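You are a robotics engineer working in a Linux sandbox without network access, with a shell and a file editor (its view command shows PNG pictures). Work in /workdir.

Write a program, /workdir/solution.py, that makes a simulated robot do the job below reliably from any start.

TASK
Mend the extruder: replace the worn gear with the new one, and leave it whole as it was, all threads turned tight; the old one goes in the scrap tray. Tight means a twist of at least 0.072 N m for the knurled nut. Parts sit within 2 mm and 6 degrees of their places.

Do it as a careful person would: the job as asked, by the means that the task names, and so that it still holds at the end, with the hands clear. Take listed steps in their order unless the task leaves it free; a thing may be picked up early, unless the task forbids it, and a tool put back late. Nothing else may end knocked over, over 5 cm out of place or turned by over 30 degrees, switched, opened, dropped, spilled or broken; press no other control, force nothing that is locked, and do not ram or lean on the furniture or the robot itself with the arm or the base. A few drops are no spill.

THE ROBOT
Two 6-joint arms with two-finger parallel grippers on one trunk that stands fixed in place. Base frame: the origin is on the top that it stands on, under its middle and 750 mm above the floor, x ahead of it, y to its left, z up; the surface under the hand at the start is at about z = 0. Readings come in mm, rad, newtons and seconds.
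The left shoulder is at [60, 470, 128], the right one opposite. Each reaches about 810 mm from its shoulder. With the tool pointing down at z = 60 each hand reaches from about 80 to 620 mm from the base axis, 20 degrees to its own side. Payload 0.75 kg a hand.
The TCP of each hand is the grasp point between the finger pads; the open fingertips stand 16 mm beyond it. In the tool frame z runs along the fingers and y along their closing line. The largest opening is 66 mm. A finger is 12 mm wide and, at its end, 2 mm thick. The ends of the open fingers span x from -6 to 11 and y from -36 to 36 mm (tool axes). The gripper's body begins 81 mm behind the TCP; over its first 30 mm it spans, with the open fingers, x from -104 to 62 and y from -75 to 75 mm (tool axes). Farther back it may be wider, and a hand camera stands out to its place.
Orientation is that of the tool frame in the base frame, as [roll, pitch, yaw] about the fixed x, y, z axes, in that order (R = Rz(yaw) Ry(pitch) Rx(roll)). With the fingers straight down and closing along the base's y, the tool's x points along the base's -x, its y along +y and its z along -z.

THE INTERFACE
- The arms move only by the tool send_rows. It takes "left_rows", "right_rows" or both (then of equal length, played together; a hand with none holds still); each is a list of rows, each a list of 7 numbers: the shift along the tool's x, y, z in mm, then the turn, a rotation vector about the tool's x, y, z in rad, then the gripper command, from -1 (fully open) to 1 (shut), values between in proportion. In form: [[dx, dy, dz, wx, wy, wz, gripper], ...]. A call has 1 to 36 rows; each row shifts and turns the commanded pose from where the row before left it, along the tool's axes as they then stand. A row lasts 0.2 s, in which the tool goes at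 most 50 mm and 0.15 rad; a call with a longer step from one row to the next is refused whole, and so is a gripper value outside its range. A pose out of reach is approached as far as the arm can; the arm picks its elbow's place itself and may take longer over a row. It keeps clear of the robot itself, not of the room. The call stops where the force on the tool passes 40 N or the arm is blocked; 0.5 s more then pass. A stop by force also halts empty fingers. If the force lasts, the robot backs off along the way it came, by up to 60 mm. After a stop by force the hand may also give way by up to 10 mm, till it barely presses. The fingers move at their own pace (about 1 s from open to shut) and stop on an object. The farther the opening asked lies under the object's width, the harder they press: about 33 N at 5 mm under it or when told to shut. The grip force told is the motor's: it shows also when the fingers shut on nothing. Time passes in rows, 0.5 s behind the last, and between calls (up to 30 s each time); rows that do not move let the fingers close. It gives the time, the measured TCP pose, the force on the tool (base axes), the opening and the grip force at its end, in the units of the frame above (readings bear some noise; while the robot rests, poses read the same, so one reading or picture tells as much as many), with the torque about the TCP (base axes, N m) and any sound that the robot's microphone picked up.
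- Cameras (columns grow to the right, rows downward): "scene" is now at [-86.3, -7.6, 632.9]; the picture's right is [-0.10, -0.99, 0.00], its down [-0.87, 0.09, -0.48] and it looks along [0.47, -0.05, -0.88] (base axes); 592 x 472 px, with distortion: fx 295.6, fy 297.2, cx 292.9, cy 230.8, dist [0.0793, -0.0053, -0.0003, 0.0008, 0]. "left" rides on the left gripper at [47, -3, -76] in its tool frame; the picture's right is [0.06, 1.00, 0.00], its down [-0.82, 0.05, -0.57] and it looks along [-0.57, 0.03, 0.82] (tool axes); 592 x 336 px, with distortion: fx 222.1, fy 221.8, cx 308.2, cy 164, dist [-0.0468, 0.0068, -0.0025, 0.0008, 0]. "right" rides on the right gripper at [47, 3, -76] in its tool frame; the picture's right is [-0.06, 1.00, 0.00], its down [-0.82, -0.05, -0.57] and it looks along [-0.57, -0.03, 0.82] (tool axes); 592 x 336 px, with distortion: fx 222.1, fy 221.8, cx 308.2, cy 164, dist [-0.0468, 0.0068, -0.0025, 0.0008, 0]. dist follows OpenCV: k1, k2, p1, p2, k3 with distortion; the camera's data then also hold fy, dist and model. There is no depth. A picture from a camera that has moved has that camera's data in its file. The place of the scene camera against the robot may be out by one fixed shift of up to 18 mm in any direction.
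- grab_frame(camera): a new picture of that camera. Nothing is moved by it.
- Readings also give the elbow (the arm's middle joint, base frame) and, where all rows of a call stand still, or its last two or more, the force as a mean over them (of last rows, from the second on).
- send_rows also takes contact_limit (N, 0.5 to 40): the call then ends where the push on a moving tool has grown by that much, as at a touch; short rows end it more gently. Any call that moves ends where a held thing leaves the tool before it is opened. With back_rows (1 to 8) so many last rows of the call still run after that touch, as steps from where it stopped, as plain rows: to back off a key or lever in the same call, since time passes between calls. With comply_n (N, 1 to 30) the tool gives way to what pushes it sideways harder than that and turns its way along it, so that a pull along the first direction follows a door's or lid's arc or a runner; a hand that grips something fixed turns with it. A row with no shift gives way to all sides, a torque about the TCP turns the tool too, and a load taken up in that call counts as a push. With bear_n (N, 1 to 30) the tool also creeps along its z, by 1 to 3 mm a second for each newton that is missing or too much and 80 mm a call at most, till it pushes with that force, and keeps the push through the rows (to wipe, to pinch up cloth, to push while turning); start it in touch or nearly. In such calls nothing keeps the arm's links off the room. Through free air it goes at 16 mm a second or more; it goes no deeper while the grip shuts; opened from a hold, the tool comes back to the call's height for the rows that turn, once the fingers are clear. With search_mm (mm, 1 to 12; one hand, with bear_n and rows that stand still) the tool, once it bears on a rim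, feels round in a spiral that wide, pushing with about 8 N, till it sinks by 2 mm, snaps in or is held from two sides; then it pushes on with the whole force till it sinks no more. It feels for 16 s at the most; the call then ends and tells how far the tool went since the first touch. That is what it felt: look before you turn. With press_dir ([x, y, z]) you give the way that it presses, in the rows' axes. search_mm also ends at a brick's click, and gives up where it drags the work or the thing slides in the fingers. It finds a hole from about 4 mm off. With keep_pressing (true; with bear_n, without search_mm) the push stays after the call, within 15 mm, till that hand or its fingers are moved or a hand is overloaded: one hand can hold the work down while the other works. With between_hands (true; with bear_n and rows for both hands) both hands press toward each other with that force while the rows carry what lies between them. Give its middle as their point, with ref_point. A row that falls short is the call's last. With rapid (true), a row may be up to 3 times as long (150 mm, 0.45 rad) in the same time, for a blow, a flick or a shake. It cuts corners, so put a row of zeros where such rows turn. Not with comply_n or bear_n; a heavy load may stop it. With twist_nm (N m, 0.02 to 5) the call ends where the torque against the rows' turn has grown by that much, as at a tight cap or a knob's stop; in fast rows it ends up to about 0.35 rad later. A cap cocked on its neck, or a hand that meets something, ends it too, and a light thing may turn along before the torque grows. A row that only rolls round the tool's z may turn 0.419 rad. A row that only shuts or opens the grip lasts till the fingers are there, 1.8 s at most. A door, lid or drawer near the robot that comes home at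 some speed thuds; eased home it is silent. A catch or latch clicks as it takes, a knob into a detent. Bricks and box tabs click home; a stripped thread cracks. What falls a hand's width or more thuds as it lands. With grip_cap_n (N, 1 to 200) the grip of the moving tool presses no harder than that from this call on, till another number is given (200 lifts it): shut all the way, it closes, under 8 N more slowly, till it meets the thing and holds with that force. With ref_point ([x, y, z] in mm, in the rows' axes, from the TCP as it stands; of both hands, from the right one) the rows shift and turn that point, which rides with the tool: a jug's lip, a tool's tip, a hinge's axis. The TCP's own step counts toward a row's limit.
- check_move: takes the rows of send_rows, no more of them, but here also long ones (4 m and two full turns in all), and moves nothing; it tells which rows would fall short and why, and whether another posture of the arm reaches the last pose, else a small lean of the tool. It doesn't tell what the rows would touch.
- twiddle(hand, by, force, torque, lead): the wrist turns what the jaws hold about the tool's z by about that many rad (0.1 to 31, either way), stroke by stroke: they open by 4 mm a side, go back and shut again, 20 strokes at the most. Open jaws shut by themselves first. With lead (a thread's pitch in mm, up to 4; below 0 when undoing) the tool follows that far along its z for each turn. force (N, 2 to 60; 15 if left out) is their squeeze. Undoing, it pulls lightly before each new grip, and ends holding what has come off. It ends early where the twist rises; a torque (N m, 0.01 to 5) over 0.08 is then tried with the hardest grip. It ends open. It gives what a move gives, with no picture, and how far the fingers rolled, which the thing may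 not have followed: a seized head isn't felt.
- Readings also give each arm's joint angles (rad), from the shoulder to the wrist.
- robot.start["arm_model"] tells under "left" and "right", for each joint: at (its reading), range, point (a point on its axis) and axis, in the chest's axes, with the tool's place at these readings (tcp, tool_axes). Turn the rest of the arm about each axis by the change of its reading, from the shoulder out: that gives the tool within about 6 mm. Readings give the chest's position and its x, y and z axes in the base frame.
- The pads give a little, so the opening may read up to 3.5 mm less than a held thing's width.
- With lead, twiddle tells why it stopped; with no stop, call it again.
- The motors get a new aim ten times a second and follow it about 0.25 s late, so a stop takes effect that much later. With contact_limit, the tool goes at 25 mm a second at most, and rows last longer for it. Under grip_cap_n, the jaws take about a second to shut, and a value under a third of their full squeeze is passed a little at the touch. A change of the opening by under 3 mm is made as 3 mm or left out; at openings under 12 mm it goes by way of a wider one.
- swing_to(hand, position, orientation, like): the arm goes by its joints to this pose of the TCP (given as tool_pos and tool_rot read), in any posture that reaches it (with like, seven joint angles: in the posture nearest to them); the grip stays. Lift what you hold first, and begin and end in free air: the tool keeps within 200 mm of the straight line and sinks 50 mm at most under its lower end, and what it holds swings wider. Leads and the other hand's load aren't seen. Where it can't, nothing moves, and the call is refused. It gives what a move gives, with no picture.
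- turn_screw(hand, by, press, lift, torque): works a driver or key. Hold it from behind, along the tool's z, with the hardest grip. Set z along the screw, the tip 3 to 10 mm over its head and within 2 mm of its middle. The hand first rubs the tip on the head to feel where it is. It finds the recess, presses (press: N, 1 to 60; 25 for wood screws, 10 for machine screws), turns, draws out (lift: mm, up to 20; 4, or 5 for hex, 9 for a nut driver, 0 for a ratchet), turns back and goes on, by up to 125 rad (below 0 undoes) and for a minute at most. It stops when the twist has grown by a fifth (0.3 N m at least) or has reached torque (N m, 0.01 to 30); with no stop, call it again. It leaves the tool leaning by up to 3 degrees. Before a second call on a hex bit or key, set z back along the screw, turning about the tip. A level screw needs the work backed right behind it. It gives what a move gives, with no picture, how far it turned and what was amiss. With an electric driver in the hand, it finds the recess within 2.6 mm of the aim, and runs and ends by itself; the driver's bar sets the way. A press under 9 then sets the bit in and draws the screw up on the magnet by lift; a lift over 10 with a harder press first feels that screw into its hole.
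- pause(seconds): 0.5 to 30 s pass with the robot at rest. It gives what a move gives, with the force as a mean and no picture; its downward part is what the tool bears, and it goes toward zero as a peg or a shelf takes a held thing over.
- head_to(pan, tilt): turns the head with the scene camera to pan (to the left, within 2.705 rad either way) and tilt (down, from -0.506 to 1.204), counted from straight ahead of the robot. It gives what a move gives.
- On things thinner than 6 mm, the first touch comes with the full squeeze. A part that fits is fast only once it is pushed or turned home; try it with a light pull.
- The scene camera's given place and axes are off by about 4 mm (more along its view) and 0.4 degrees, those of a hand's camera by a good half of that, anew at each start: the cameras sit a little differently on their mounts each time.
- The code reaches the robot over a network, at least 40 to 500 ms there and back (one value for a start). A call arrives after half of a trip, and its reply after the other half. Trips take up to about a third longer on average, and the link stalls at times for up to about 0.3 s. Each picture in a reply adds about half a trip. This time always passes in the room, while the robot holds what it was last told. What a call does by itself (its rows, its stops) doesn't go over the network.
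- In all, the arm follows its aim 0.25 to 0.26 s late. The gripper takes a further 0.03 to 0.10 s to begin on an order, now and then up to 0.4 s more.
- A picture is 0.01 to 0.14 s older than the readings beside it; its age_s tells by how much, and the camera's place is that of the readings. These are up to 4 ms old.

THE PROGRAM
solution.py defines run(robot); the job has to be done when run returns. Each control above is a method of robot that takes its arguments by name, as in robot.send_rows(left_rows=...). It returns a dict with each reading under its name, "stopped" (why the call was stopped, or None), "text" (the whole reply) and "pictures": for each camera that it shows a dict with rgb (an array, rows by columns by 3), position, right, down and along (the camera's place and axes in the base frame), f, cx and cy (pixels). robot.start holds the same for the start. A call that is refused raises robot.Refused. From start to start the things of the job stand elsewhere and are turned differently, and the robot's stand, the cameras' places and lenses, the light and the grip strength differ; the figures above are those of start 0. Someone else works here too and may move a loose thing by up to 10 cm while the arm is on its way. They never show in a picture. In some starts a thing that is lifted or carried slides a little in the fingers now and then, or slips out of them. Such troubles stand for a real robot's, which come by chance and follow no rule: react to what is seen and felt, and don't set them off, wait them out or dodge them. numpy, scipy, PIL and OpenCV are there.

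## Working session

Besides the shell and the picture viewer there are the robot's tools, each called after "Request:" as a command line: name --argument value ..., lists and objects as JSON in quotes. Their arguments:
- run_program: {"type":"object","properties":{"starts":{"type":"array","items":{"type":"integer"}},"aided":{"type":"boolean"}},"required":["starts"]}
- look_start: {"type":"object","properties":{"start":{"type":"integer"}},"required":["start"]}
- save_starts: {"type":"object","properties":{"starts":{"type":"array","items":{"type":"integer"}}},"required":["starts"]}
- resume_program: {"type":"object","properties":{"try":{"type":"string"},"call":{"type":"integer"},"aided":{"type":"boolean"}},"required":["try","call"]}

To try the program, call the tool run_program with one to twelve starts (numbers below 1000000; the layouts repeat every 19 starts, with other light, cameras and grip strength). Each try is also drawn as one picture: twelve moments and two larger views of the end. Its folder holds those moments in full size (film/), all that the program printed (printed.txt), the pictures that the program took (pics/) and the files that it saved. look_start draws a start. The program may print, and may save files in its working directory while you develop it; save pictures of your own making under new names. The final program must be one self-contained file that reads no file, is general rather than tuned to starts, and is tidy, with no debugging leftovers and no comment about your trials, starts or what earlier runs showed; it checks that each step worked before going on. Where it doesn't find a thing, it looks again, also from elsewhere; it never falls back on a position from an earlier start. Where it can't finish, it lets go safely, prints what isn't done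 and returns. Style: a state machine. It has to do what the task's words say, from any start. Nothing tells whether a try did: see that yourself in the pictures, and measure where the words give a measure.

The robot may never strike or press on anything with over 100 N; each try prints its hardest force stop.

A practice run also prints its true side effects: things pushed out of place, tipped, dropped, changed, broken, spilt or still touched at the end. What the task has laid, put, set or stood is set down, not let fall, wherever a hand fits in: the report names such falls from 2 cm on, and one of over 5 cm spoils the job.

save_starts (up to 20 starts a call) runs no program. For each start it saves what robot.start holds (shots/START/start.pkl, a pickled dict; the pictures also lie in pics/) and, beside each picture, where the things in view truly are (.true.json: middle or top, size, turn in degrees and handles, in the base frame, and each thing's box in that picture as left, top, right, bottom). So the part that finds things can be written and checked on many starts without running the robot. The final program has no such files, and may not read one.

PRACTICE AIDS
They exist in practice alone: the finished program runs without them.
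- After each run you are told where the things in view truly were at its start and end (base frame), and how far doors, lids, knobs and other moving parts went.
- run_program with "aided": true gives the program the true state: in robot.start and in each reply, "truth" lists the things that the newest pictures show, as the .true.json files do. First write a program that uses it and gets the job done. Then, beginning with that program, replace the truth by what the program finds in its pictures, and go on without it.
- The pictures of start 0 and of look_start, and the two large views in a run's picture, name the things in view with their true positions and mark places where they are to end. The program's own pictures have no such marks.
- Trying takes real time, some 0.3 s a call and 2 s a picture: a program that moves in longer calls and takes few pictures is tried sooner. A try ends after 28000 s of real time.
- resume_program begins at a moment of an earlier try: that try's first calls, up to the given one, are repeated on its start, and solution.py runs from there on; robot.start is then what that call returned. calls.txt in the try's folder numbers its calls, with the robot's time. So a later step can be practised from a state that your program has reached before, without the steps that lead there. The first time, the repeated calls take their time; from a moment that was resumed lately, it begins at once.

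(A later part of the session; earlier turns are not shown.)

```bash
cd /workdir; cat src/c_view.py
```

```text
# ---------------------------------------------------------------- pictures

# The open part of the bench lies between its front edge, the row of equipment and the arms' feet.
BENCH_FRONT, BACK_ROW, BENCH_SIDE = -60, 300, 370

# The direction in RGB along which a paint stands out; where two meet, the later one counts.
TINTS = {paint: unit(np.array(tint, float)) for paint, tint in (
    ('bore', (-1, -1, -1)), ('dark', (-1, -1, -1)), ('ring', (2, 1, -1)), ('brass', (8, 3, -10)), ('red', (2, -1, -1)))}

# How far a fit may stray from its guess: turns about x, y, z, then shifts.
FREE = np.array([0.1, 0.1, 1, 50, 50, 50])
LEVEL = np.array([0.004, 0.004, 1, 50, 50, 0.6])
STANDING = np.array([0.003, 0.003, 1, 50, 50, 2.0])


def ramp(values, low, high):
    return np.clip((values - low) / (high - low), 0, 1).astype(np.float32)


def slopes(change, tints):
    """How strong colour changes are across borders: along the tint where a border has one."""
    return np.where(tints.any(-1), (change * tints).sum(-1), np.linalg.norm(change, axis=-1))


def bench_grid(step, z=0.0, beyond=0):
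    """Points all over the open part of the bench, and so far beyond it at the back and twice that at the sides."""
    side = BENCH_SIDE + 2 * beyond
    x, y = np.mgrid[BENCH_FRONT:BACK_ROW + beyond:step, -side:side:step]
    return np.stack([x, y, z + 0 * x], -1).astype(float)


class View:
    """A picture and the pose of its camera; balance is the gain on each colour that makes the bench grey."""

    def __init__(self, picture, camera, balance=None):
        self.picture, self.camera = picture, camera
        self.size = np.array(picture['rgb'].shape[1::-1])
        self.hidden = np.zeros(picture['rgb'].shape[:2], np.uint8)
        self.balance = self.bench_balance() if balance is None else balance
        self.rgb = np.float32(picture['rgb'] * self.balance)
        r, g, b = self.rgb.transpose(2, 0, 1)
        light = self.rgb.max(2) / np.percentile(self.rgb.max(2), 75)
        red = ramp((r - g - np.abs(g - b)) / (r + 25), 0.2, 0.35)
        dark = ramp(light, 0.7, 0.5) * (1 - red)
        brass = ramp((g - b) / (g + 25), 0.1, 0.22) * ramp(r / (g + 1), 0.88, 0.97) * ramp(light, 0.35, 0.5) * (1 - red)
        green = ramp((g - np.maximum(r, b)) / (g + 25), 0.08, 0.16)
        grey = ramp(light, 0.9, 0.7) * (1 - red) * (1 - green)
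        self.like = {'red': red, 'dark': dark, 'grey': grey, 'brass': brass, 'ring': brass, 'green': green}

    def bench_balance(self):
        colours = self.sample(self.picture['rgb'], self.project(bench_grid(10))).reshape(-1, 3)
        value = colours.max(1)
        pale = colours[(value > 70) & (colours.min(1) > 0.6 * value)]
        bench = np.median(pale, 0) if len(pale) > 50 else np.ones(3)
        return bench[1] / bench

    def project(self, points, T=np.eye(4)):
        """Pixels of points that are given in the frame T."""
        pic, P = self.picture, app(inv(self.camera) @ T, points)
        x, y = (np.clip(P[..., k] / np.maximum(P[..., 2], 1), -2.5, 2.5) for k in (0, 1))
        k1, k2, p1, p2, k3 = pic['dist']
        r = x * x + y * y
        gain = 1 + r * (k1 + r * (k2 + r * k3))
        return np.stack([pic['f'] * (x * gain + 2 * p1 * x * y + p2 * (r + 2 * x * x)) + pic['cx'],
                         pic['fy'] * (y * gain + p1 * (r + 2 * y * y) + 2 * p2 * x * y) + pic['cy']], -1)

    def point_at(self, pixel, z):
        """The point at height z that shows at this pixel."""
        pic = self.picture
        K = np.array([[pic['f'], 0, pic['cx']], [0, pic['fy'], pic['cy']], [0, 0, 1]])
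        flat = cv2.undistortPoints(np.array([[pixel]], float), K, np.array(pic['dist'], float)).ravel()
        ray = self.camera[:3, :3] @ np.r_[flat, 1]
        return self.camera[:3, 3] + ray * (z - self.camera[2, 3]) / ray[2]

    def sample(self, image, pixels, beyond=0.0):
        pixels = pixels.astype(np.float32)
        return cv2.remap(image, pixels[..., 0], pixels[..., 1], cv2.INTER_LINEAR, borderValue=(beyond,) * 3)

    def fill(self, image, points, T, value):
        hull = cv2.convexHull(np.int32(self.project(points, T) * 8))
        cv2.fillConvexPoly(image, hull, value, cv2.LINE_8, 3)

    def hide(self, points, T):
        """Leaves out of all fits what lies behind the hull of these points."""
        self.fill(self.hidden, points, T, 1)

    def patches(self, paint, z, smallest, largest):
        """Middles of the patches of a paint at height z over the open bench, the largest first; areas in mm^2."""
        grid = bench_grid(2, z)
        seen = self.sample(self.like[paint] * (1 - self.hidden), self.project(grid))
        seen = cv2.morphologyEx(np.uint8(seen > 0.35), cv2.MORPH_CLOSE, np.ones((3, 3), np.uint8))
        count, labels, stats, _ = cv2.connectedComponentsWithStats(seen)
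        areas = 4 * stats[:, cv2.CC_STAT_AREA]
        return [grid[labels == k].mean(0) * [1, 1, 0] for k in sorted(range(1, count), key=lambda k: -areas[k])
                if smallest < areas[k] < largest]

    def changes(self, earlier):
        """The points on the bench where a small thing has come since an earlier view from the same place."""
        now, then = (np.log(cv2.GaussianBlur(np.float32(view.picture['rgb']), (0, 0), 1) + 25)
                     for view in (self, earlier))
        gain = now - then - np.median(now - then, (0, 1))
        darker_or_tinted = np.maximum(gain.max(2) - 2 * gain.min(2), 0) * (gain.min(2) < 0.1)
        grid = bench_grid(3, 8, 40)
        seen = self.sample(darker_or_tinted * (1 - (self.hidden | earlier.hidden)), self.project(grid))
        seen = cv2.GaussianBlur(seen, (0, 0), 1.5) - cv2.GaussianBlur(seen, (0, 0), 8)
        return list(grid[(seen > 0.12) & (seen == cv2.dilate(seen, np.ones((11, 11), np.uint8)))])

    def free_room(self):
        """Points on the bench, how far the bare bench or tray floor runs on round each, and which are on the tray."""
        grid = bench_grid(2)
        pixels = self.project(grid)
        shade = np.log(cv2.GaussianBlur(self.sample(self.rgb, pixels), (0, 0), 1) + 20)
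        rough = np.hypot(*np.gradient(shade, axis=(0, 1))).max(2)
        other = self.like['red'] + self.like['brass'] + self.hidden
        bare = (rough < 0.045) & (self.sample(other, pixels) < 0.5) & (shade.max(2) > np.median(shade.max(2)) - 0.6)
        room = 2 * cv2.distanceTransform(np.pad(np.uint8(bare), 1), cv2.DIST_L2, 5)[1:-1, 1:-1]
        return grid, room, self.sample(self.like['green'], pixels) > 0.5

    def is_on_tray(self, p, radius):
        a = np.arange(12) * np.pi / 6
        ring = p + radius * np.c_[np.cos(a), np.sin(a), 0 * a]
        return self.sample(self.like['green'] + self.like['red'], self.project(ring[None])).mean() > 0.5

    def roughness(self, T, radius, heights):
        """How finely striped the near side of a cylinder is at these heights."""
        eye = app(inv(T), self.camera[:3, 3])
        a = np.arctan2(eye[1], eye[0]) + np.linspace(-1, 1, 24)
        wall = np.array([np.c_[radius * np.cos(a), radius * np.sin(a), z + 0 * a] for z in heights])
        return np.abs(np.diff(np.log(self.sample(self.rgb, self.project(wall, T)).mean((0, 2)) + 5), 2)).mean()

    def borders(self, solids, T):
        """The model's visible borders between two paints: points, pixels, normals, tints and weights."""
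        eye = app(inv(T), self.camera[:3, 3])
        edges = [solid.edges(eye) for solid in solids]
        owner = np.concatenate([[k] * len(points) for k, (points, _) in enumerate(edges)])
        P, along = (np.vstack(column) for column in zip(*edges))
        rays, pixels = P - eye, self.project(P, T)
        distance, across = np.linalg.norm(rays, axis=1), np.cross(along, rays)
        weights = np.array([solid.weight for solid in solids])[owner]
        column, row = np.clip(pixels, 0, self.size - 1).astype(int).T
        keep = ((pixels > 4) & (pixels < self.size - 5)).all(1) & (self.hidden[row, column] == 0)
        keep &= (weights > 0) & (np.linalg.norm(across, axis=1) > 0.15 * distance)
        P, along, rays, pixels, distance, across, weights, owner = (
            a[keep] for a in (P, along, rays, pixels, distance, unit(across), weights, owner))
        paints = np.array([paint for solid in solids for paint in (solid.paint, solid.wall)] + ['ground'])
        keep, own, sides = np.ones(len(P), bool), np.zeros(len(P), bool), []
        for sign in (1, -1):
            near, t = first_hits(solids, eye, rays + sign * 0.15 * across)
            far, _ = first_hits(solids, eye, rays + sign * across * (1.5 * distance / self.picture['f'])[:, None])
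            keep &= ((t - 1) * distance > -2.5) & ((paints[near] == paints[far]) | (paints[near] == 'shade'))
            own |= near // 2 == owner
            sides.append(paints[near])
        sides = np.array(sides)
        keep &= own & (sides[0] != sides[1]) & (sides != 'any').all(0) & ~np.isin(sides, ['shade', 'ground']).all(0)
        tints = np.zeros((len(P), 3))
        for paint, tint in TINTS.items():
            tints[sides[0] == paint], tints[sides[1] == paint] = tint, -tint
        normals = unit(self.project(P + 0.1 * along, T) - pixels)[:, ::-1] * [1, -1]
        normals *= np.sign(((self.project(P + 0.1 * across, T) - pixels) * normals).sum(1))[:, None]
        return P[keep], pixels[keep], normals[keep], tints[keep], weights[keep]

    def edges_near(self, pixels, normals, tints, reach):
        """The best edge along each normal within reach px, and its strength from 0 to 1."""
        s = np.arange(-reach - 1, reach + 1.01, 0.5)
        profile = 0
        for aside in (-0.8, 0, 0.8):
            at = (pixels + aside * normals[:, ::-1] * [-1, 1])[:, None] + s[:, None] * normals[:, None]
            at = at.astype(np.float32)
            profile += cv2.remap(self.rgb, at[..., 0], at[..., 1], cv2.INTER_CUBIC, borderMode=cv2.BORDER_REPLICATE) / 3
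        slope = slopes(profile[:, 2:] - profile[:, :-2], tints[:, None])
        before, here, after, s = slope[:, :-2], slope[:, 1:-1], slope[:, 2:], s[2:-2]
        peak = (here >= after) & (here > before) & (here > 4)
        merit = peak * np.sqrt(np.clip(here, 0, 80)) * np.exp(-0.5 * (s / (0.8 * reach)) ** 2)
        best, found = (np.arange(len(pixels)), merit.argmax(1)), merit.max(1) > 0
        bend = np.minimum(before[best] - 2 * here[best] + after[best], -1e-6)
        offset = np.where(found, s[best[1]] + 0.25 * (before[best] - after[best]) / bend, 0)
        return pixels + offset[:, None] * normals, found * np.sqrt(np.clip(here[best] / 25, 0, 1))

    def fit(self, solids, guess, spread, axes=np.eye(3)):
        """The pose near guess at which the model lies on the picture's edges, and the share of it that does."""
        centre, local = np.array([0, 0, max(solid.z1 for solid in solids) - 10]), guess[:3, :3].T @ axes

        def moved(x):
            return nudged(guess, np.r_[local @ x[:3], local @ x[3:]], centre)

        x, T = np.zeros(6), guess
        for reach in (6, 4, 3, 2, 2):
            P, pixels, normals, tints, weights = self.borders(solids, T)
            if len(P) < 12:
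                return guess, 0.0
            seen, strength = self.edges_near(pixels, normals, tints, reach)

            def residuals(x):
                return ((self.project(P, moved(x)) - seen) * normals).sum(1)

            x = robust_fit(residuals, x, strength * weights, spread, reach)
            T = moved(x)
        return T, float(weights[(strength > 0) & (np.abs(residuals(x)) < 0.8)].sum() / weights.sum())

    def likeness(self, solids, T):
        """How surely a small part shows at T (1 and more is sure), and the count of its edges.

        A bright colour speaks for a part. A dull one may be a shadow's, so its edges have to be crisp.
        """
        _, pixels, normals, tints, weights = self.borders(solids, T)
        if weights.sum() < 25:
            return 0.0, 0
        seen, strength = self.edges_near(pixels, normals, tints, 2)
        is_near = np.linalg.norm(seen - pixels, axis=1) < 0.8
        inside = np.zeros_like(self.hidden)
        self.fill(inside, solids[0].corners, T, 1)
        around = cv2.dilate(inside, np.ones((9, 9), np.uint8)) - cv2.dilate(inside, np.ones((3, 3), np.uint8))
        paint = solids[0].paint
        within, without = (cv2.mean(self.like[paint], mask & (1 - self.hidden))[0] for mask in (inside, around))
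        if paint in ('red', 'brass'):
            return np.average(is_near * strength ** 2, weights=weights) + (within - without) / 2, weights.sum()
        narrow, wide = (self.steps(self.rgb, seen[None], s * normals, tints)[0] for s in (0.7, 3.5))
        is_crisp = is_near & (narrow > np.maximum(8, 0.42 * wide))
        return 0.2 + np.average(is_crisp, weights=weights) + (within - without) / 4, weights.sum()

    def steps(self, image, pixels, across, tints):
        """How strongly the colour changes from one side of each pixel to the other; 0 where that is not seen."""
        ahead, behind = (self.sample(image, pixels + sign * across, np.nan) for sign in (1, -1))
        return np.nan_to_num(slopes(ahead - behind, tints))

    def snap(self, solids, guess, radius):
        """The guess, shifted over the bench by up to radius to where its borders meet the sharpest edges."""
        _, pixels, normals, tints, weights = self.borders(solids, guess)
        if len(pixels) < 12:
            return guess
        middle = app(guess, solids[0].corners.mean(0))
        reach = min(int(radius * self.picture['f'] / np.linalg.norm(middle - self.camera[:3, 3])) + 1, 60)
        shifts = np.mgrid[-reach:reach + 1, -reach:reach + 1].reshape(2, -1).T
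        shown = np.where(self.hidden[..., None], np.float32(np.nan), self.rgb)
        steps = self.steps(shown, pixels + shifts[:, None], 0.7 * normals, tints)
        best = shifts[(np.clip(steps, 0, 50) @ weights).argmax()]
        return pose(p=self.point_at(self.project(middle) + best, middle[2]) - middle) @ guess

    def match(self, solids, guess, radius, count=1):
        """The places within radius of guess where the model's colours show best: (merit, pose) each."""
        paints = sorted({solid.paint for solid in solids} & set(self.like))
        labels = np.zeros(self.rgb.shape[:2], np.uint8)
        for solid in sorted(solids, key=lambda solid: solid.z1):
            self.fill(labels, solid.corners, guess, paints.index(solid.paint) + 1 if solid.paint in paints else 0)
        if not labels.any():
            return []
        top = app(guess, [0, 0, max(solid.z1 for solid in solids if solid.paint in paints)])
        scale = self.picture['f'] / np.linalg.norm(top - self.camera[:3, 3])
        reach, rim = int(radius * scale) + 2, np.ones((2 * int(4 * scale) + 3,) * 2, np.uint8)
        x, y, w, h = cv2.boundingRect(cv2.dilate(labels, rim))
        merit, total = np.zeros((2 * reach + 1,) * 2, np.float32), 0
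        for k, paint in enumerate(paints):
            inside = np.uint8(labels[y:y + h, x:x + w] == k + 1)
            around = cv2.dilate(inside, rim) - inside
            if inside.any() and around.any():
                stencil = np.float32(inside / inside.sum() - around / around.sum())
                seen = np.pad(self.like[paint] * (1 - self.hidden), reach)[y:y + h + 2 * reach, x:x + w + 2 * reach]
                weight = np.sqrt(inside.sum()) * (0.5 if paint == 'dark' else 1)
                merit += weight * cv2.matchTemplate(seen, stencil, cv2.TM_CCORR)
                total += weight
        places = []
        for _ in range(count):
            _, best, _, at = cv2.minMaxLoc(merit / max(total, 1))
            there = self.point_at(self.project(top) + at - reach, top[2])
            places.append((best, pose(p=there - top) @ guess))
            cv2.circle(merit, at, len(rim), 0, -1)
        return places

    def find(self, solids, guesses, radius, spread, tries=4):
        """The best fit of the model within radius of any of the guesses: pose and share."""
        count = -(-tries // len(guesses)) if radius > 25 else 1
        places = sorted((place for guess in guesses for place in self.match(solids, guess, radius, count)),
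                        key=lambda place: -place[0])
        best = guesses[0], 0.0
        for merit, T in places[:tries]:
            if merit > 0.2:
                for _, closer in self.match(solids, T, 8):
                    best = max(best, self.fit(solids, closer, spread), key=lambda fit: fit[1])
        return best


def surest(views, solids, guesses):
    """Fits a small part near each guess (pose, radius, least likeness). The pose that is borne out best, or None."""
    best, most = None, 0
    for guess, radius, least in guesses:
        fits = [view.fit(solids, view.snap(solids, guess, radius), STANDING)[0] for view in views]
        likeness, edges = np.array([view.likeness(solids, T) for view, T in zip(views, fits)]).T
        middles, surplus = [app(T, solids[0].corners.mean(0)) for T in fits], np.maximum(likeness - least + 0.2, 0)
        first = (surplus * edges).argmax()
        surplus *= [apart(middle, middles[first]) < 5 for middle in middles]
        if surplus.mean() > 0.2 and surplus @ edges > most:
            best, most = fits[first], surplus @ edges
    return best
```

```bash
cd /workdir; cat src/d_arm.py
```

```text
# ---------------------------------------------------------------- the arms

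JOINTS = [0, 1, 3, 4, 5, 6]                         # the six that move, among the seven readings
STIFFNESS = np.array([47, 265, 227, 45, 80, 10.4])      # N m / rad
TRAIL = np.array([4.5, 9, 8.5, 2.5, 2.5, 5]) / 1000     # how far friction holds each joint back, 320 mm out
WRIST_RANGE = 2.95
EASY_JOINTS = np.array([[-2.9, -1.6, 0.4, -1.3, 0.5, -2.8], [2.9, 1.05, 2.8, 1.3, 2.0, 2.8]])
REACH = 560                                         # from the shoulder's axis, with the fingers down
STRETCH = 595                                       # from the shoulder to the wrist
MAST = np.array([15, 0])
PAD = np.array([0, 0, 11])                          # where the fingertips hold, in the tool frame
HARD, FIRM, SOFT = 200, 20, 12                      # caps on the grip, N
LIGHT, BLOCKED = 7, 18                              # force readings that tell a touch, and an obstacle, from friction
WIDEST = 66
ALL_ROUND = np.arange(24) * np.pi / 12
LEANS = np.radians([-30, 0, 38])                    # how the hand can lean with its fingertips on the bench
MOST_ROWS = 36
REST = 3                                            # rows after which the joints have stopped creeping
CRUISE = 135                                        # a TCP height at which a held part clears the extruder
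CARRY = 62                                          # and one at which it clears the trays and the loose parts
LANE = 170                                          # how far ahead a hand can turn between the mast and the back row

# A finger's outline as its hand's camera sees it, from the root over the tip; y counts from the pad.
FINGER = np.array([[17.87, 24.7, -34.5], [8.6, 0.23, 16], [-1.37, -0.1, 15.07], [-27.15, 7.1, -54.2]])
FINGER_HULL = np.array([[9.5, -1, 18], [-4, -1, 18], [-31, -1, -60], [20, -1, -55], [9.5, 3, 18], [20, 40, -55]])
BOTH_FINGERS = np.vstack([(FINGER_HULL + [0, 8, 0]) * [1, side, 1] for side in (1, -1)])

# The gripper's body is a cross of rail, bracket and camera: its corners in the tool frame.
BODY = np.array([[-104, -20, -81], [-104, 20, -81], [-30, 75, -81], [30, 75, -81], [62, 20, -65], [62, -20, -65],
                 [30, -75, -81], [-30, -75, -81]])


def hand_outline(gap):
    """Points on the edges of the fingers and all over the gripper's body, with a margin, in the tool frame."""
    rims = [(FINGER + [0, gap / 2 + 2, 0]) * [1, side, 1] for side in (1, -1)]
    rims += [BODY * [size, size, 1] + [0, 0, z] for size, z in ((0.65, 3), (0.85, 3), (1.05, 3), (1, -30), (1, -60))]
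    return np.vstack([np.linspace(a, b, 12) for rim in rims for a, b in zip(rim, np.roll(rim, -1, 0))])


def back_limit(y, z):
    """How far ahead the air is free: the leaflet on the right leans away, the equipment beside it stands upright."""
    return BACK_ROW + np.clip(0.58 * (z - 85), 0, 30 + 3 * max(-50 - y, 0))


def hand(p, heading):
    """The tool pointing down at p, with its camera looking along the heading."""
    return pose(turn([0, 0, heading]) @ np.diag([-1.0, 1, -1]), p)


def leaning(p, heading, lean):
    """The tool with its fingertips at p, swung up from pointing down toward the heading."""
    T = hand([0, 0, 0], heading) @ pose(turn([0, -lean, 0]))
    return pose(T[:3, :3], p - app(T, PAD + [3.6, 0, 0]))


class Chain:
    """The kinematics of an arm."""

    def __init__(self, model, chest):
        self.zero = np.array(model['at'])[JOINTS]
        self.points = np.array(model['point'])[JOINTS] + chest
        self.axes = unit(np.array(model['axis'])[JOINTS])
        self.home = pose(turn(rotvec(np.array(model['tool_axes']).T)), np.array(model['tcp']) + chest)

    def links(self, q):
        T, points, axes = np.eye(4), [], []
        for point, axis, R in zip(self.points, self.axes, turn(self.axes * (q - self.zero)[:, None])):
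            points.append(app(T, point))
            axes.append(T[:3, :3] @ axis)
            T = T @ pose(R, point - R @ point)
        return T @ self.home, np.array(points), np.array(axes)

    def tool(self, q):
        return self.links(q)[0]

    def solve(self, target, q):
        for _ in range(40):
            T, points, axes = self.links(q)
            error = np.r_[target[:3, 3] - T[:3, 3], 200 * rotvec(target[:3, :3] @ T[:3, :3].T)]
            if np.abs(error).max() < 1e-3:
                return q
            J = np.c_[np.cross(axes, T[:3, 3] - points), 200 * axes].T
            step = np.linalg.solve(J.T @ J + np.eye(6), J.T @ error)
            q = q + step * min(1, 0.5 / np.abs(step).max())
        raise Trouble('a pose is out of reach')


class Arm:
    """An arm with its hand and camera.

    The true joint angles are the readings plus offset, which a survey finds. The joints are soft:
    each order leads the aim by the droop, by the friction and by what a wanted push takes.
    """

    def __init__(self, robot, side):
        self.robot, self.side = robot, side
        self.sign = 1 if side == 'left' else -1
        self.chain = Chain(robot.start['arm_model'][side], robot.start['chest position'])
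        self.shoulder = self.chain.points[1]
        self.posts = {'mast': (MAST, 32, np.inf), 'foot': (self.shoulder, 80, np.inf)}
        self.offset, self.droop = np.zeros(6), np.zeros(6)
        mount = turn(np.radians([-26.89, -28.51, 90.23]))
        if side == 'left':
            mount = np.diag([1, -1, 1]) @ mount @ np.diag([-1, 1, 1])
        self.eye = pose(mount, [47, -2.8 * self.sign, -76.1])
        self.balance, self.surveyed = None, False
        self.command, self.part, self.hold, self.sounds = -1.0, None, None, ''
        self.other = None
        self.start_anew(robot.start)

    def start_anew(self, reply):
        """At the start and after any stop, an arm aims at the place where it is."""
        self.read(reply)
        self.aim, self.sent, self.push = self.q, self.q, np.zeros(3)

    def read(self, reply):
        def value(name):
            return reply[f'{self.side}_{name}']

        reading = pose(Rotation.from_euler('xyz', value('tool_rot')).as_matrix(), value('tool_pos'))
        self.q = self.chain.solve(reading, np.array(value('joint angles'))[JOINTS])
        self.gap, self.force, self.moment = value('finger_gap'), np.array(value('contact_force')), value('moment')[2]
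        self.sounds += str(reply.get('heard') or '')

    def tool(self):
        return self.chain.tool(self.q + self.offset)

    def aimed(self):
        return self.chain.tool(self.aim + self.offset)

    # ---- room

    def bearing(self, p):
        return np.arctan2(p[1] - self.shoulder[1], p[0] - self.shoulder[0])

    def unwound(self, T):
        """The tool's heading, counted on from the one at which the wrist is in the middle of its range."""
        middle = self.bearing(T[:3, 3])
        return middle + wrap(yaw_of(T) - middle)

    def reaches(self, p):
        return 170 < apart(p, self.shoulder) < REACH

    def room(self, T, snug=False):
        """How far the hand and the forearm stay from the back row and the posts, and the wrist from its stops.

        A snug pose may come close to the extruder; the caller checks that against its true shape.
        """
        def clearance(outline, post):
            return -cv2.pointPolygonTest(np.float32(outline)[:, :2].copy(), (float(post[0]), float(post[1])), True)

        corners, wrist = app(T, BODY), app(T, [0, 0, -200])
        if np.linalg.norm(wrist - self.shoulder) > STRETCH:
            return -100
        back = min(back_limit(y, z) - x for x, y, z in (*corners, wrist + [45, 0, 0]))
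        posts = [clearance(corners, post) - radius for name, (post, radius, height) in self.posts.items()
                 if corners[:, 2].min() < height and not (snug and name == 'extruder')]
        forearm = clearance([T[:3, 3], wrist, self.shoulder, wrist], MAST) - 65
        stops = 300 * (WRIST_RANGE - abs(self.unwound(T) - self.bearing(T[:3, 3])))
        return min(back, forearm, stops, *posts)

    def slack(self, T):
        """How far the joints stay from their ends and from stretching out in a leaning pose, as mm at the hand."""
        if T[2, 2] < -0.98:
            return np.inf
        bearing = self.bearing(T[:3, 3])
        waist, wrist = -self.sign * np.array([bearing, bearing - self.unwound(T)])
        try:
            q = self.chain.solve(T, np.array([waist, 0.3, 1.5, 0, 1.3, wrist]))
        except Trouble:
            return -np.inf
        return 200 * np.minimum(q - EASY_JOINTS[0], EASY_JOINTS[1] - q).min()

    def ease(self, T, snug=False):
        room = self.room(T, snug)
        return room if room < 0 else min(room, self.slack(T))

    def winding(self, T):
        return abs(self.unwound(T) - self.unwound(self.aimed()))

    def merit(self, T):
        """The best tool pose is one with ample room that takes little turning."""
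        return min(self.ease(T), 35) - 2 * self.winding(T)

    def best(self, poses):
        return max(poses, key=self.merit)

    def facing(self, p):
        """The tool pointing down at p, in the best heading."""
        return self.best([hand(p, heading) for heading in ALL_ROUND])

    def sweep(self, p, longest=22):
        """The lowest heading and the length of the longest stroke at p that has room."""
        middle = self.bearing(p)
        headings = middle + np.arange(-11, 12) * np.pi / 12.5
        rooms = np.array([min(self.room(hand(p, heading)), 25) for heading in headings])

        def merit(ends):
            first, last = ends
            return rooms[first:last + 1].min() + 1.5 * (last - first) - 0.05 * abs(first + last - 22)

        spans = [(first, first + steps) for steps in range(6, longest + 1) for first in range(len(headings) - steps)]
        first, last = max(spans, key=merit)
        return headings[first], headings[last] - headings[first]

    # ---- moves

    def send(self, rows, order, **options):
        """Plays rows that lead to the joint order. True if a twist that was asked for has ended them."""
        rows = [[float(value) for value in row] for row in rows]
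        reply = self.robot.send_rows(**{f'{self.side}_rows': rows}, **options)
        self.read(reply)
        self.sent, self.command, stop = order, rows[-1][6], reply['stopped']
        if 'out of reach' in reply['text'] and np.abs(self.q - order).max() > 0.08:
            stop = 'it fell short'
        if stop:
            reply = self.robot.pause(seconds=1)
            self.start_anew(reply)
            self.other.start_anew(reply)
        if self.has_lost_part():
            raise Slipped(f'the {self.part.name} has slipped out')
        if stop and not ('twist_nm' in options and 'torque grew' in stop):
            raise Trouble(f'the {self.side} arm was stopped: {stop}')
        return bool(stop)

    def has_lost_part(self):
        return self.part is not None and self.gap < self.part.width - 8

    def order(self, aim, way, lead=1):
        """The joint order that brings the joints to aim, each from the side that way tells."""
        T, points, axes = self.chain.links(aim + self.offset)
        trail = TRAIL * [1, apart(points[4], self.shoulder) / 320, 1, 1, 1, 1]
        torques = np.cross(axes, app(T, PAD) - points) @ self.push / 1000
        return aim - self.droop + lead * trail * np.clip(way / 0.001, -1, 1) + torques / STIFFNESS

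    def obey(self, orders):
        """Sends joint orders, with as many rows for each as its step takes."""
        steps = [self.sent]
        for order in orders:
            step = inv(self.chain.tool(steps[-1])) @ self.chain.tool(order)
            count = int(max(np.linalg.norm(step[:3, 3]) / 45, np.linalg.norm(rotvec(step[:3, :3])) / 0.14,
                            np.abs(order - steps[-1]).max() / 0.3)) + 1
            steps += list(np.linspace(steps[-1], order, count + 1)[1:])
        for first in range(0, len(steps) - 1, MOST_ROWS):
            batch = steps[first:first + MOST_ROWS + 1]
            poses = [self.chain.tool(q) for q in batch]
            moves = [inv(a) @ b for a, b in zip(poses, poses[1:])]
            self.send([[*D[:3, 3], *rotvec(D[:3, :3]), self.command] for D in moves], batch[-1])

    def play(self, aims, rest=0):
        orders = [self.order(b, b - a) for a, b in zip([self.aim, *aims], aims)]
        self.aim = aims[-1]
        self.obey(orders + orders[-1:] * rest)

    def poses(self, start, target, pace):
        """Tool poses on the straight way, with the heading turned the way that the wrist can go."""
        a, b = self.unwound(start), self.unwound(target)
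        lean = turn([0, 0, -a]) @ start[:3, :3]
        tip = rotvec(turn([0, 0, -b]) @ target[:3, :3] @ lean.T)
        way = target[:3, 3] - start[:3, 3]
        count = int(np.ceil(max(np.linalg.norm(way) / pace, np.hypot(b - a, np.linalg.norm(tip)) / 0.12, 1)))
        return [pose(turn([0, 0, a + f * (b - a)]) @ turn(f * tip) @ lean, start[:3, 3] + f * way)
                for f in np.arange(1, count + 1) / count]

    def line(self, *targets, pace=30):
        """The joint aims that lead straight to each target in turn."""
        start, q, aims = self.aimed(), self.aim + self.offset, []
        for target in targets:
            for T in self.poses(start, target, pace):
                q = self.chain.solve(T, q)
                aims.append(q - self.offset)
            start = target
        return aims

    def route(self, target):
        """The joint aims that lead to the target over everything on the bench. A part is carried gently and low."""
        start, pace = self.aimed(), 15 if self.part else 30
        if apart(start[:3, 3], target[:3, 3]) < 15 and self.winding(target) < 0.2:
            return self.line(target, pace=pace)
        is_low = self.part is not None and max(start[2, 2], target[2, 2]) < -0.98

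        def aloft(T):
            p, along = T[:3, 3], T[:3, 2]
            if is_low:
                z = np.clip(CRUISE - 3 * (apart(p, self.posts['extruder'][0]) - 85), CARRY, CRUISE)
                return hand([*p[:2], z], yaw_of(T))
            return hand(p + along * max(CRUISE - p[2], 0) / min(along[2], -0.7), yaw_of(T))

        up, over = aloft(start), aloft(target)
        lane = [hand([LANE, np.clip(T[1, 3], -250, 250), T[2, 3]], yaw_of(T)) for T in (up, over)]
        ways = [[aloft(T) for a, b in zip(way, way[1:]) for T in self.poses(a, b, 0.99 * pace)]
                for way in ([up, over], [up, *lane, over])]
        return self.line(up, *max(ways, key=lambda way: min(10, *map(self.room, way))), target, pace=pace)

    def go(self, *targets, pace=30):
        self.play(self.line(*targets, pace=pace))

    def travel(self, target):
        self.play(self.route(target))

    def rise(self, z):
        T = self.aimed()
        self.go(shift(z=max(z - T[2, 3], 0)) @ T, pace=15)

    def settle(self, target, within=0.5, pace=10):
        """Brings the fingertips to within so many mm of the target, as a rule. They must be free."""
        droop, lead, miss = self.droop, np.ones(6), np.zeros(6)
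        self.play(self.line(target, pace=pace), REST)
        for attempt in range(14):
            error = app(self.tool(), PAD) - app(target, PAD)
            if np.linalg.norm(self.force) > BLOCKED or np.abs(self.droop - droop).max() > 0.06:
                break
            self.droop = self.droop + (self.q - self.aim) * (0.4 if attempt else 0.8)
            if np.hypot(*error[:2]) < within * (1 + attempt / 10) and abs(error[2]) < 2 * within:
                return
            has_overshot = np.sign(miss) * (self.aim - self.q) < -0.003
            miss, lead = self.aim - self.q, lead * (1 - 0.3 * has_overshot)
            self.obey([self.order(self.aim, miss / 2, lead)] * REST)
        if np.linalg.norm(error) > 2 + 2 * within or np.linalg.norm(self.force) > BLOCKED:
            self.droop = droop
            raise Trouble(f'the {self.side} hand does not get to its place')

    def glide(self, dz, step=2.0, limit=LIGHT):
        """Goes up or down step by step. False if it meets the limit (N) on the way."""
        count = int(np.ceil(abs(dz) / step))
        for _ in range(count):
            self.go(shift(z=dz / count) @ self.aimed(), pace=1.5)
            if -np.sign(dz) * self.force[2] > limit:
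                return False
        return True

    def load(self, push):
        """Changes gently to the orders that make the fingertips press with this force."""
        orders = []
        for self.push in np.linspace(self.push, push, int(np.linalg.norm(push - self.push) / 4) + 2)[1:]:
            orders.append(self.order(self.aim, np.zeros(6)))
        self.obey(orders)

    def bear(self, force):
        """Makes the fingertips press with this force from where they are."""
        self.aim = self.q
        self.load(force)
        for _ in range(4):
            if np.linalg.norm(force + self.force) > 2.5:
                self.load(self.push + 0.5 * (force + self.force))

    def relax(self):
        """Takes the strain off the hand where it is."""
        self.aim = self.q
        self.load(np.zeros(3))

    def tug(self, length, rise):
        """A short sharp pull along the fingers, which ends so far up."""
        order, self.aim = (self.chain.solve(self.chain.tool(q) @ shift(z=-rise), q) for q in (self.sent, self.aim))
        self.send([[0, 0, -length, 0, 0, 0, 1], [0, 0, length - rise, 0, 0, 0, 1]], order, rapid=True)

    def roll(self, angle, pace=0.4, **options):
        """Turns the tool about its axis, clockwise from above."""
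        count = int(np.clip(np.ceil(abs(angle) / pace), 1, MOST_ROWS))
        change = np.array([0, 0, 0, 0, 0, angle])
        order = self.chain.solve(self.chain.tool(self.sent) @ upright([0, 0, 0], angle), self.sent + change)
        self.aim = self.aim + change
        return self.send([[0, 0, 0, 0, 0, angle / count, self.command]] * count, order, **options)

    def back_off(self, gap):
        """Opens the fingers to the gap, and draws them back along their length."""
        self.relax()
        self.open(gap)
        self.go(self.aimed() @ shift(z=-15), pace=5)
        self.go(self.aimed() @ shift(z=-35), pace=15)

    # ---- fingers

    def open(self, gap):
        self.part = None
        self.send([[0, 0, 0, 0, 0, 0, np.clip(1 - 2 * gap / WIDEST, -1, 1)]], self.sent)

    def shut(self, width, force=HARD):
        self.send([[0, 0, 0, 0, 0, 0, 1]], self.sent, grip_cap_n=force)
        if self.gap > width + 0.5:
            self.read(self.robot.pause(seconds=1))
        if not width - 4.5 < self.gap < width + 2:
            raise Trouble(f'the fingers shut to {self.gap:.1f} mm, not {width:.0f} mm')

    # ---- camera

    def look(self):
        self.read(self.robot.pause(seconds=0.5))
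        picture = self.robot.grab_frame(camera=self.side)['pictures'][self.side]
        view = View(picture, self.tool() @ self.eye, self.balance)
        view.q, view.gap = self.q, self.gap
        for side in (1, -1):
            view.hide((FINGER_HULL + [0, self.gap / 2, 0]) * [1, side, 1], self.tool())
        return view

    def hide_in(self, view):
        """Leaves the arm out of another camera's view."""
        T, points, _ = self.chain.links(self.q + self.offset)
        cube = 45 * (2 * np.array(list(np.ndindex(2, 2, 2))) - 1)
        view.hide(np.vstack([BODY * [1.3, 1.3, 1], BODY * [1.3, 1.3, 2], cube * [0.5, 1.1, 0.6]]), T)
        for a, b in zip(points[1:], points[2:]):
            view.hide(np.vstack([a + cube, b + cube]), np.eye(4))

    def fit_eye(self, views):
        """Finds how the camera sits on the hand from the fingers' outlines."""
        def outline(gap):
            spans = np.linspace(0.35, 0.96, 30), np.linspace(0.25, 0.75, 8), np.linspace(0.03, 0.85, 40)
            edges = [((a + f[:, None] * (b - a) + [0, gap / 2, 0]) * [1, side, 1],
                      np.tile(unit(b - a) * [side, 1, side], (len(f), 1)))
                     for side in (1, -1) for a, b, f in zip(FINGER, FINGER[1:], spans)]
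            return (np.vstack(column) for column in zip(*edges))

        def pixels(view, P, x):
            return view.project(P, view.camera @ inv(nudged(self.eye, x, np.zeros(3))))

        x = np.zeros(6)
        for reach in (12, 10, 8, 6, 4, 3, 2, 2):
            sets, weights = [], []
            for view in views:
                P, along = outline(view.gap)
                at = pixels(view, P, x)
                normals = unit(pixels(view, P + 0.1 * along, x) - at)[:, ::-1] * [1, -1]
                seen, strength = view.edges_near(at, normals, np.tile(TINTS['dark'], (len(P), 1)), reach)
                sets.append((view, P, seen, normals))
                weights.append((strength > 0.9) * 0.45 / len(views))

            def residuals(x):
                return np.concatenate([((pixels(view, P, x) - seen) * n).sum(1) for view, P, seen, n in sets])

            x = robust_fit(residuals, x, np.concatenate(weights), np.array([0.005] * 3 + [3, 3, 2.5]), reach)
        self.eye = nudged(self.eye, x, np.zeros(3))

    def fit_offsets(self, sightings, top, yaw):
        """Finds the joints' offsets from (view, pose) pairs of one thing that stands at this yaw. Returns its pose."""
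        seen = [(view.q, inv(view.camera) @ T) for view, T in sightings]

        def unknowns(x):
            return upright(x[6:9], x[9]), nudged(self.eye, x[10:], np.zeros(3))

        def residuals(x):
            T, eye = unknowns(x)
            errors = [inv(M) @ inv(self.chain.tool(q + x[:6]) @ eye) @ T for q, M in seen]
            misfit = [np.r_[(app(D, top) - top) / [0.3, 0.3, 0.5], rotvec(D[:3, :3]) / 0.004] for D in errors]
            return np.r_[np.ravel(misfit), x[:6] / np.radians([2, 0.7, 0.7, 4, 4, 4]), x[8] / 0.2,
                         wrap(x[9] - yaw) / 0.01, x[10:13] / 0.002, x[13:] / 0.25]

        last = sightings[-1][1]
        start = np.r_[self.offset, last[:2, 3], 0, yaw_of(last), np.zeros(6)]
        result = least_squares(residuals, start, x_scale='jac', loss='soft_l1')
        if np.median(np.abs(result.fun)) > 1.5:
            raise Trouble(f'the views of the {self.side} hand do not agree')
        self.offset, self.surveyed = result.x[:6], True
        T, self.eye = unknowns(result.x)
        return T
```

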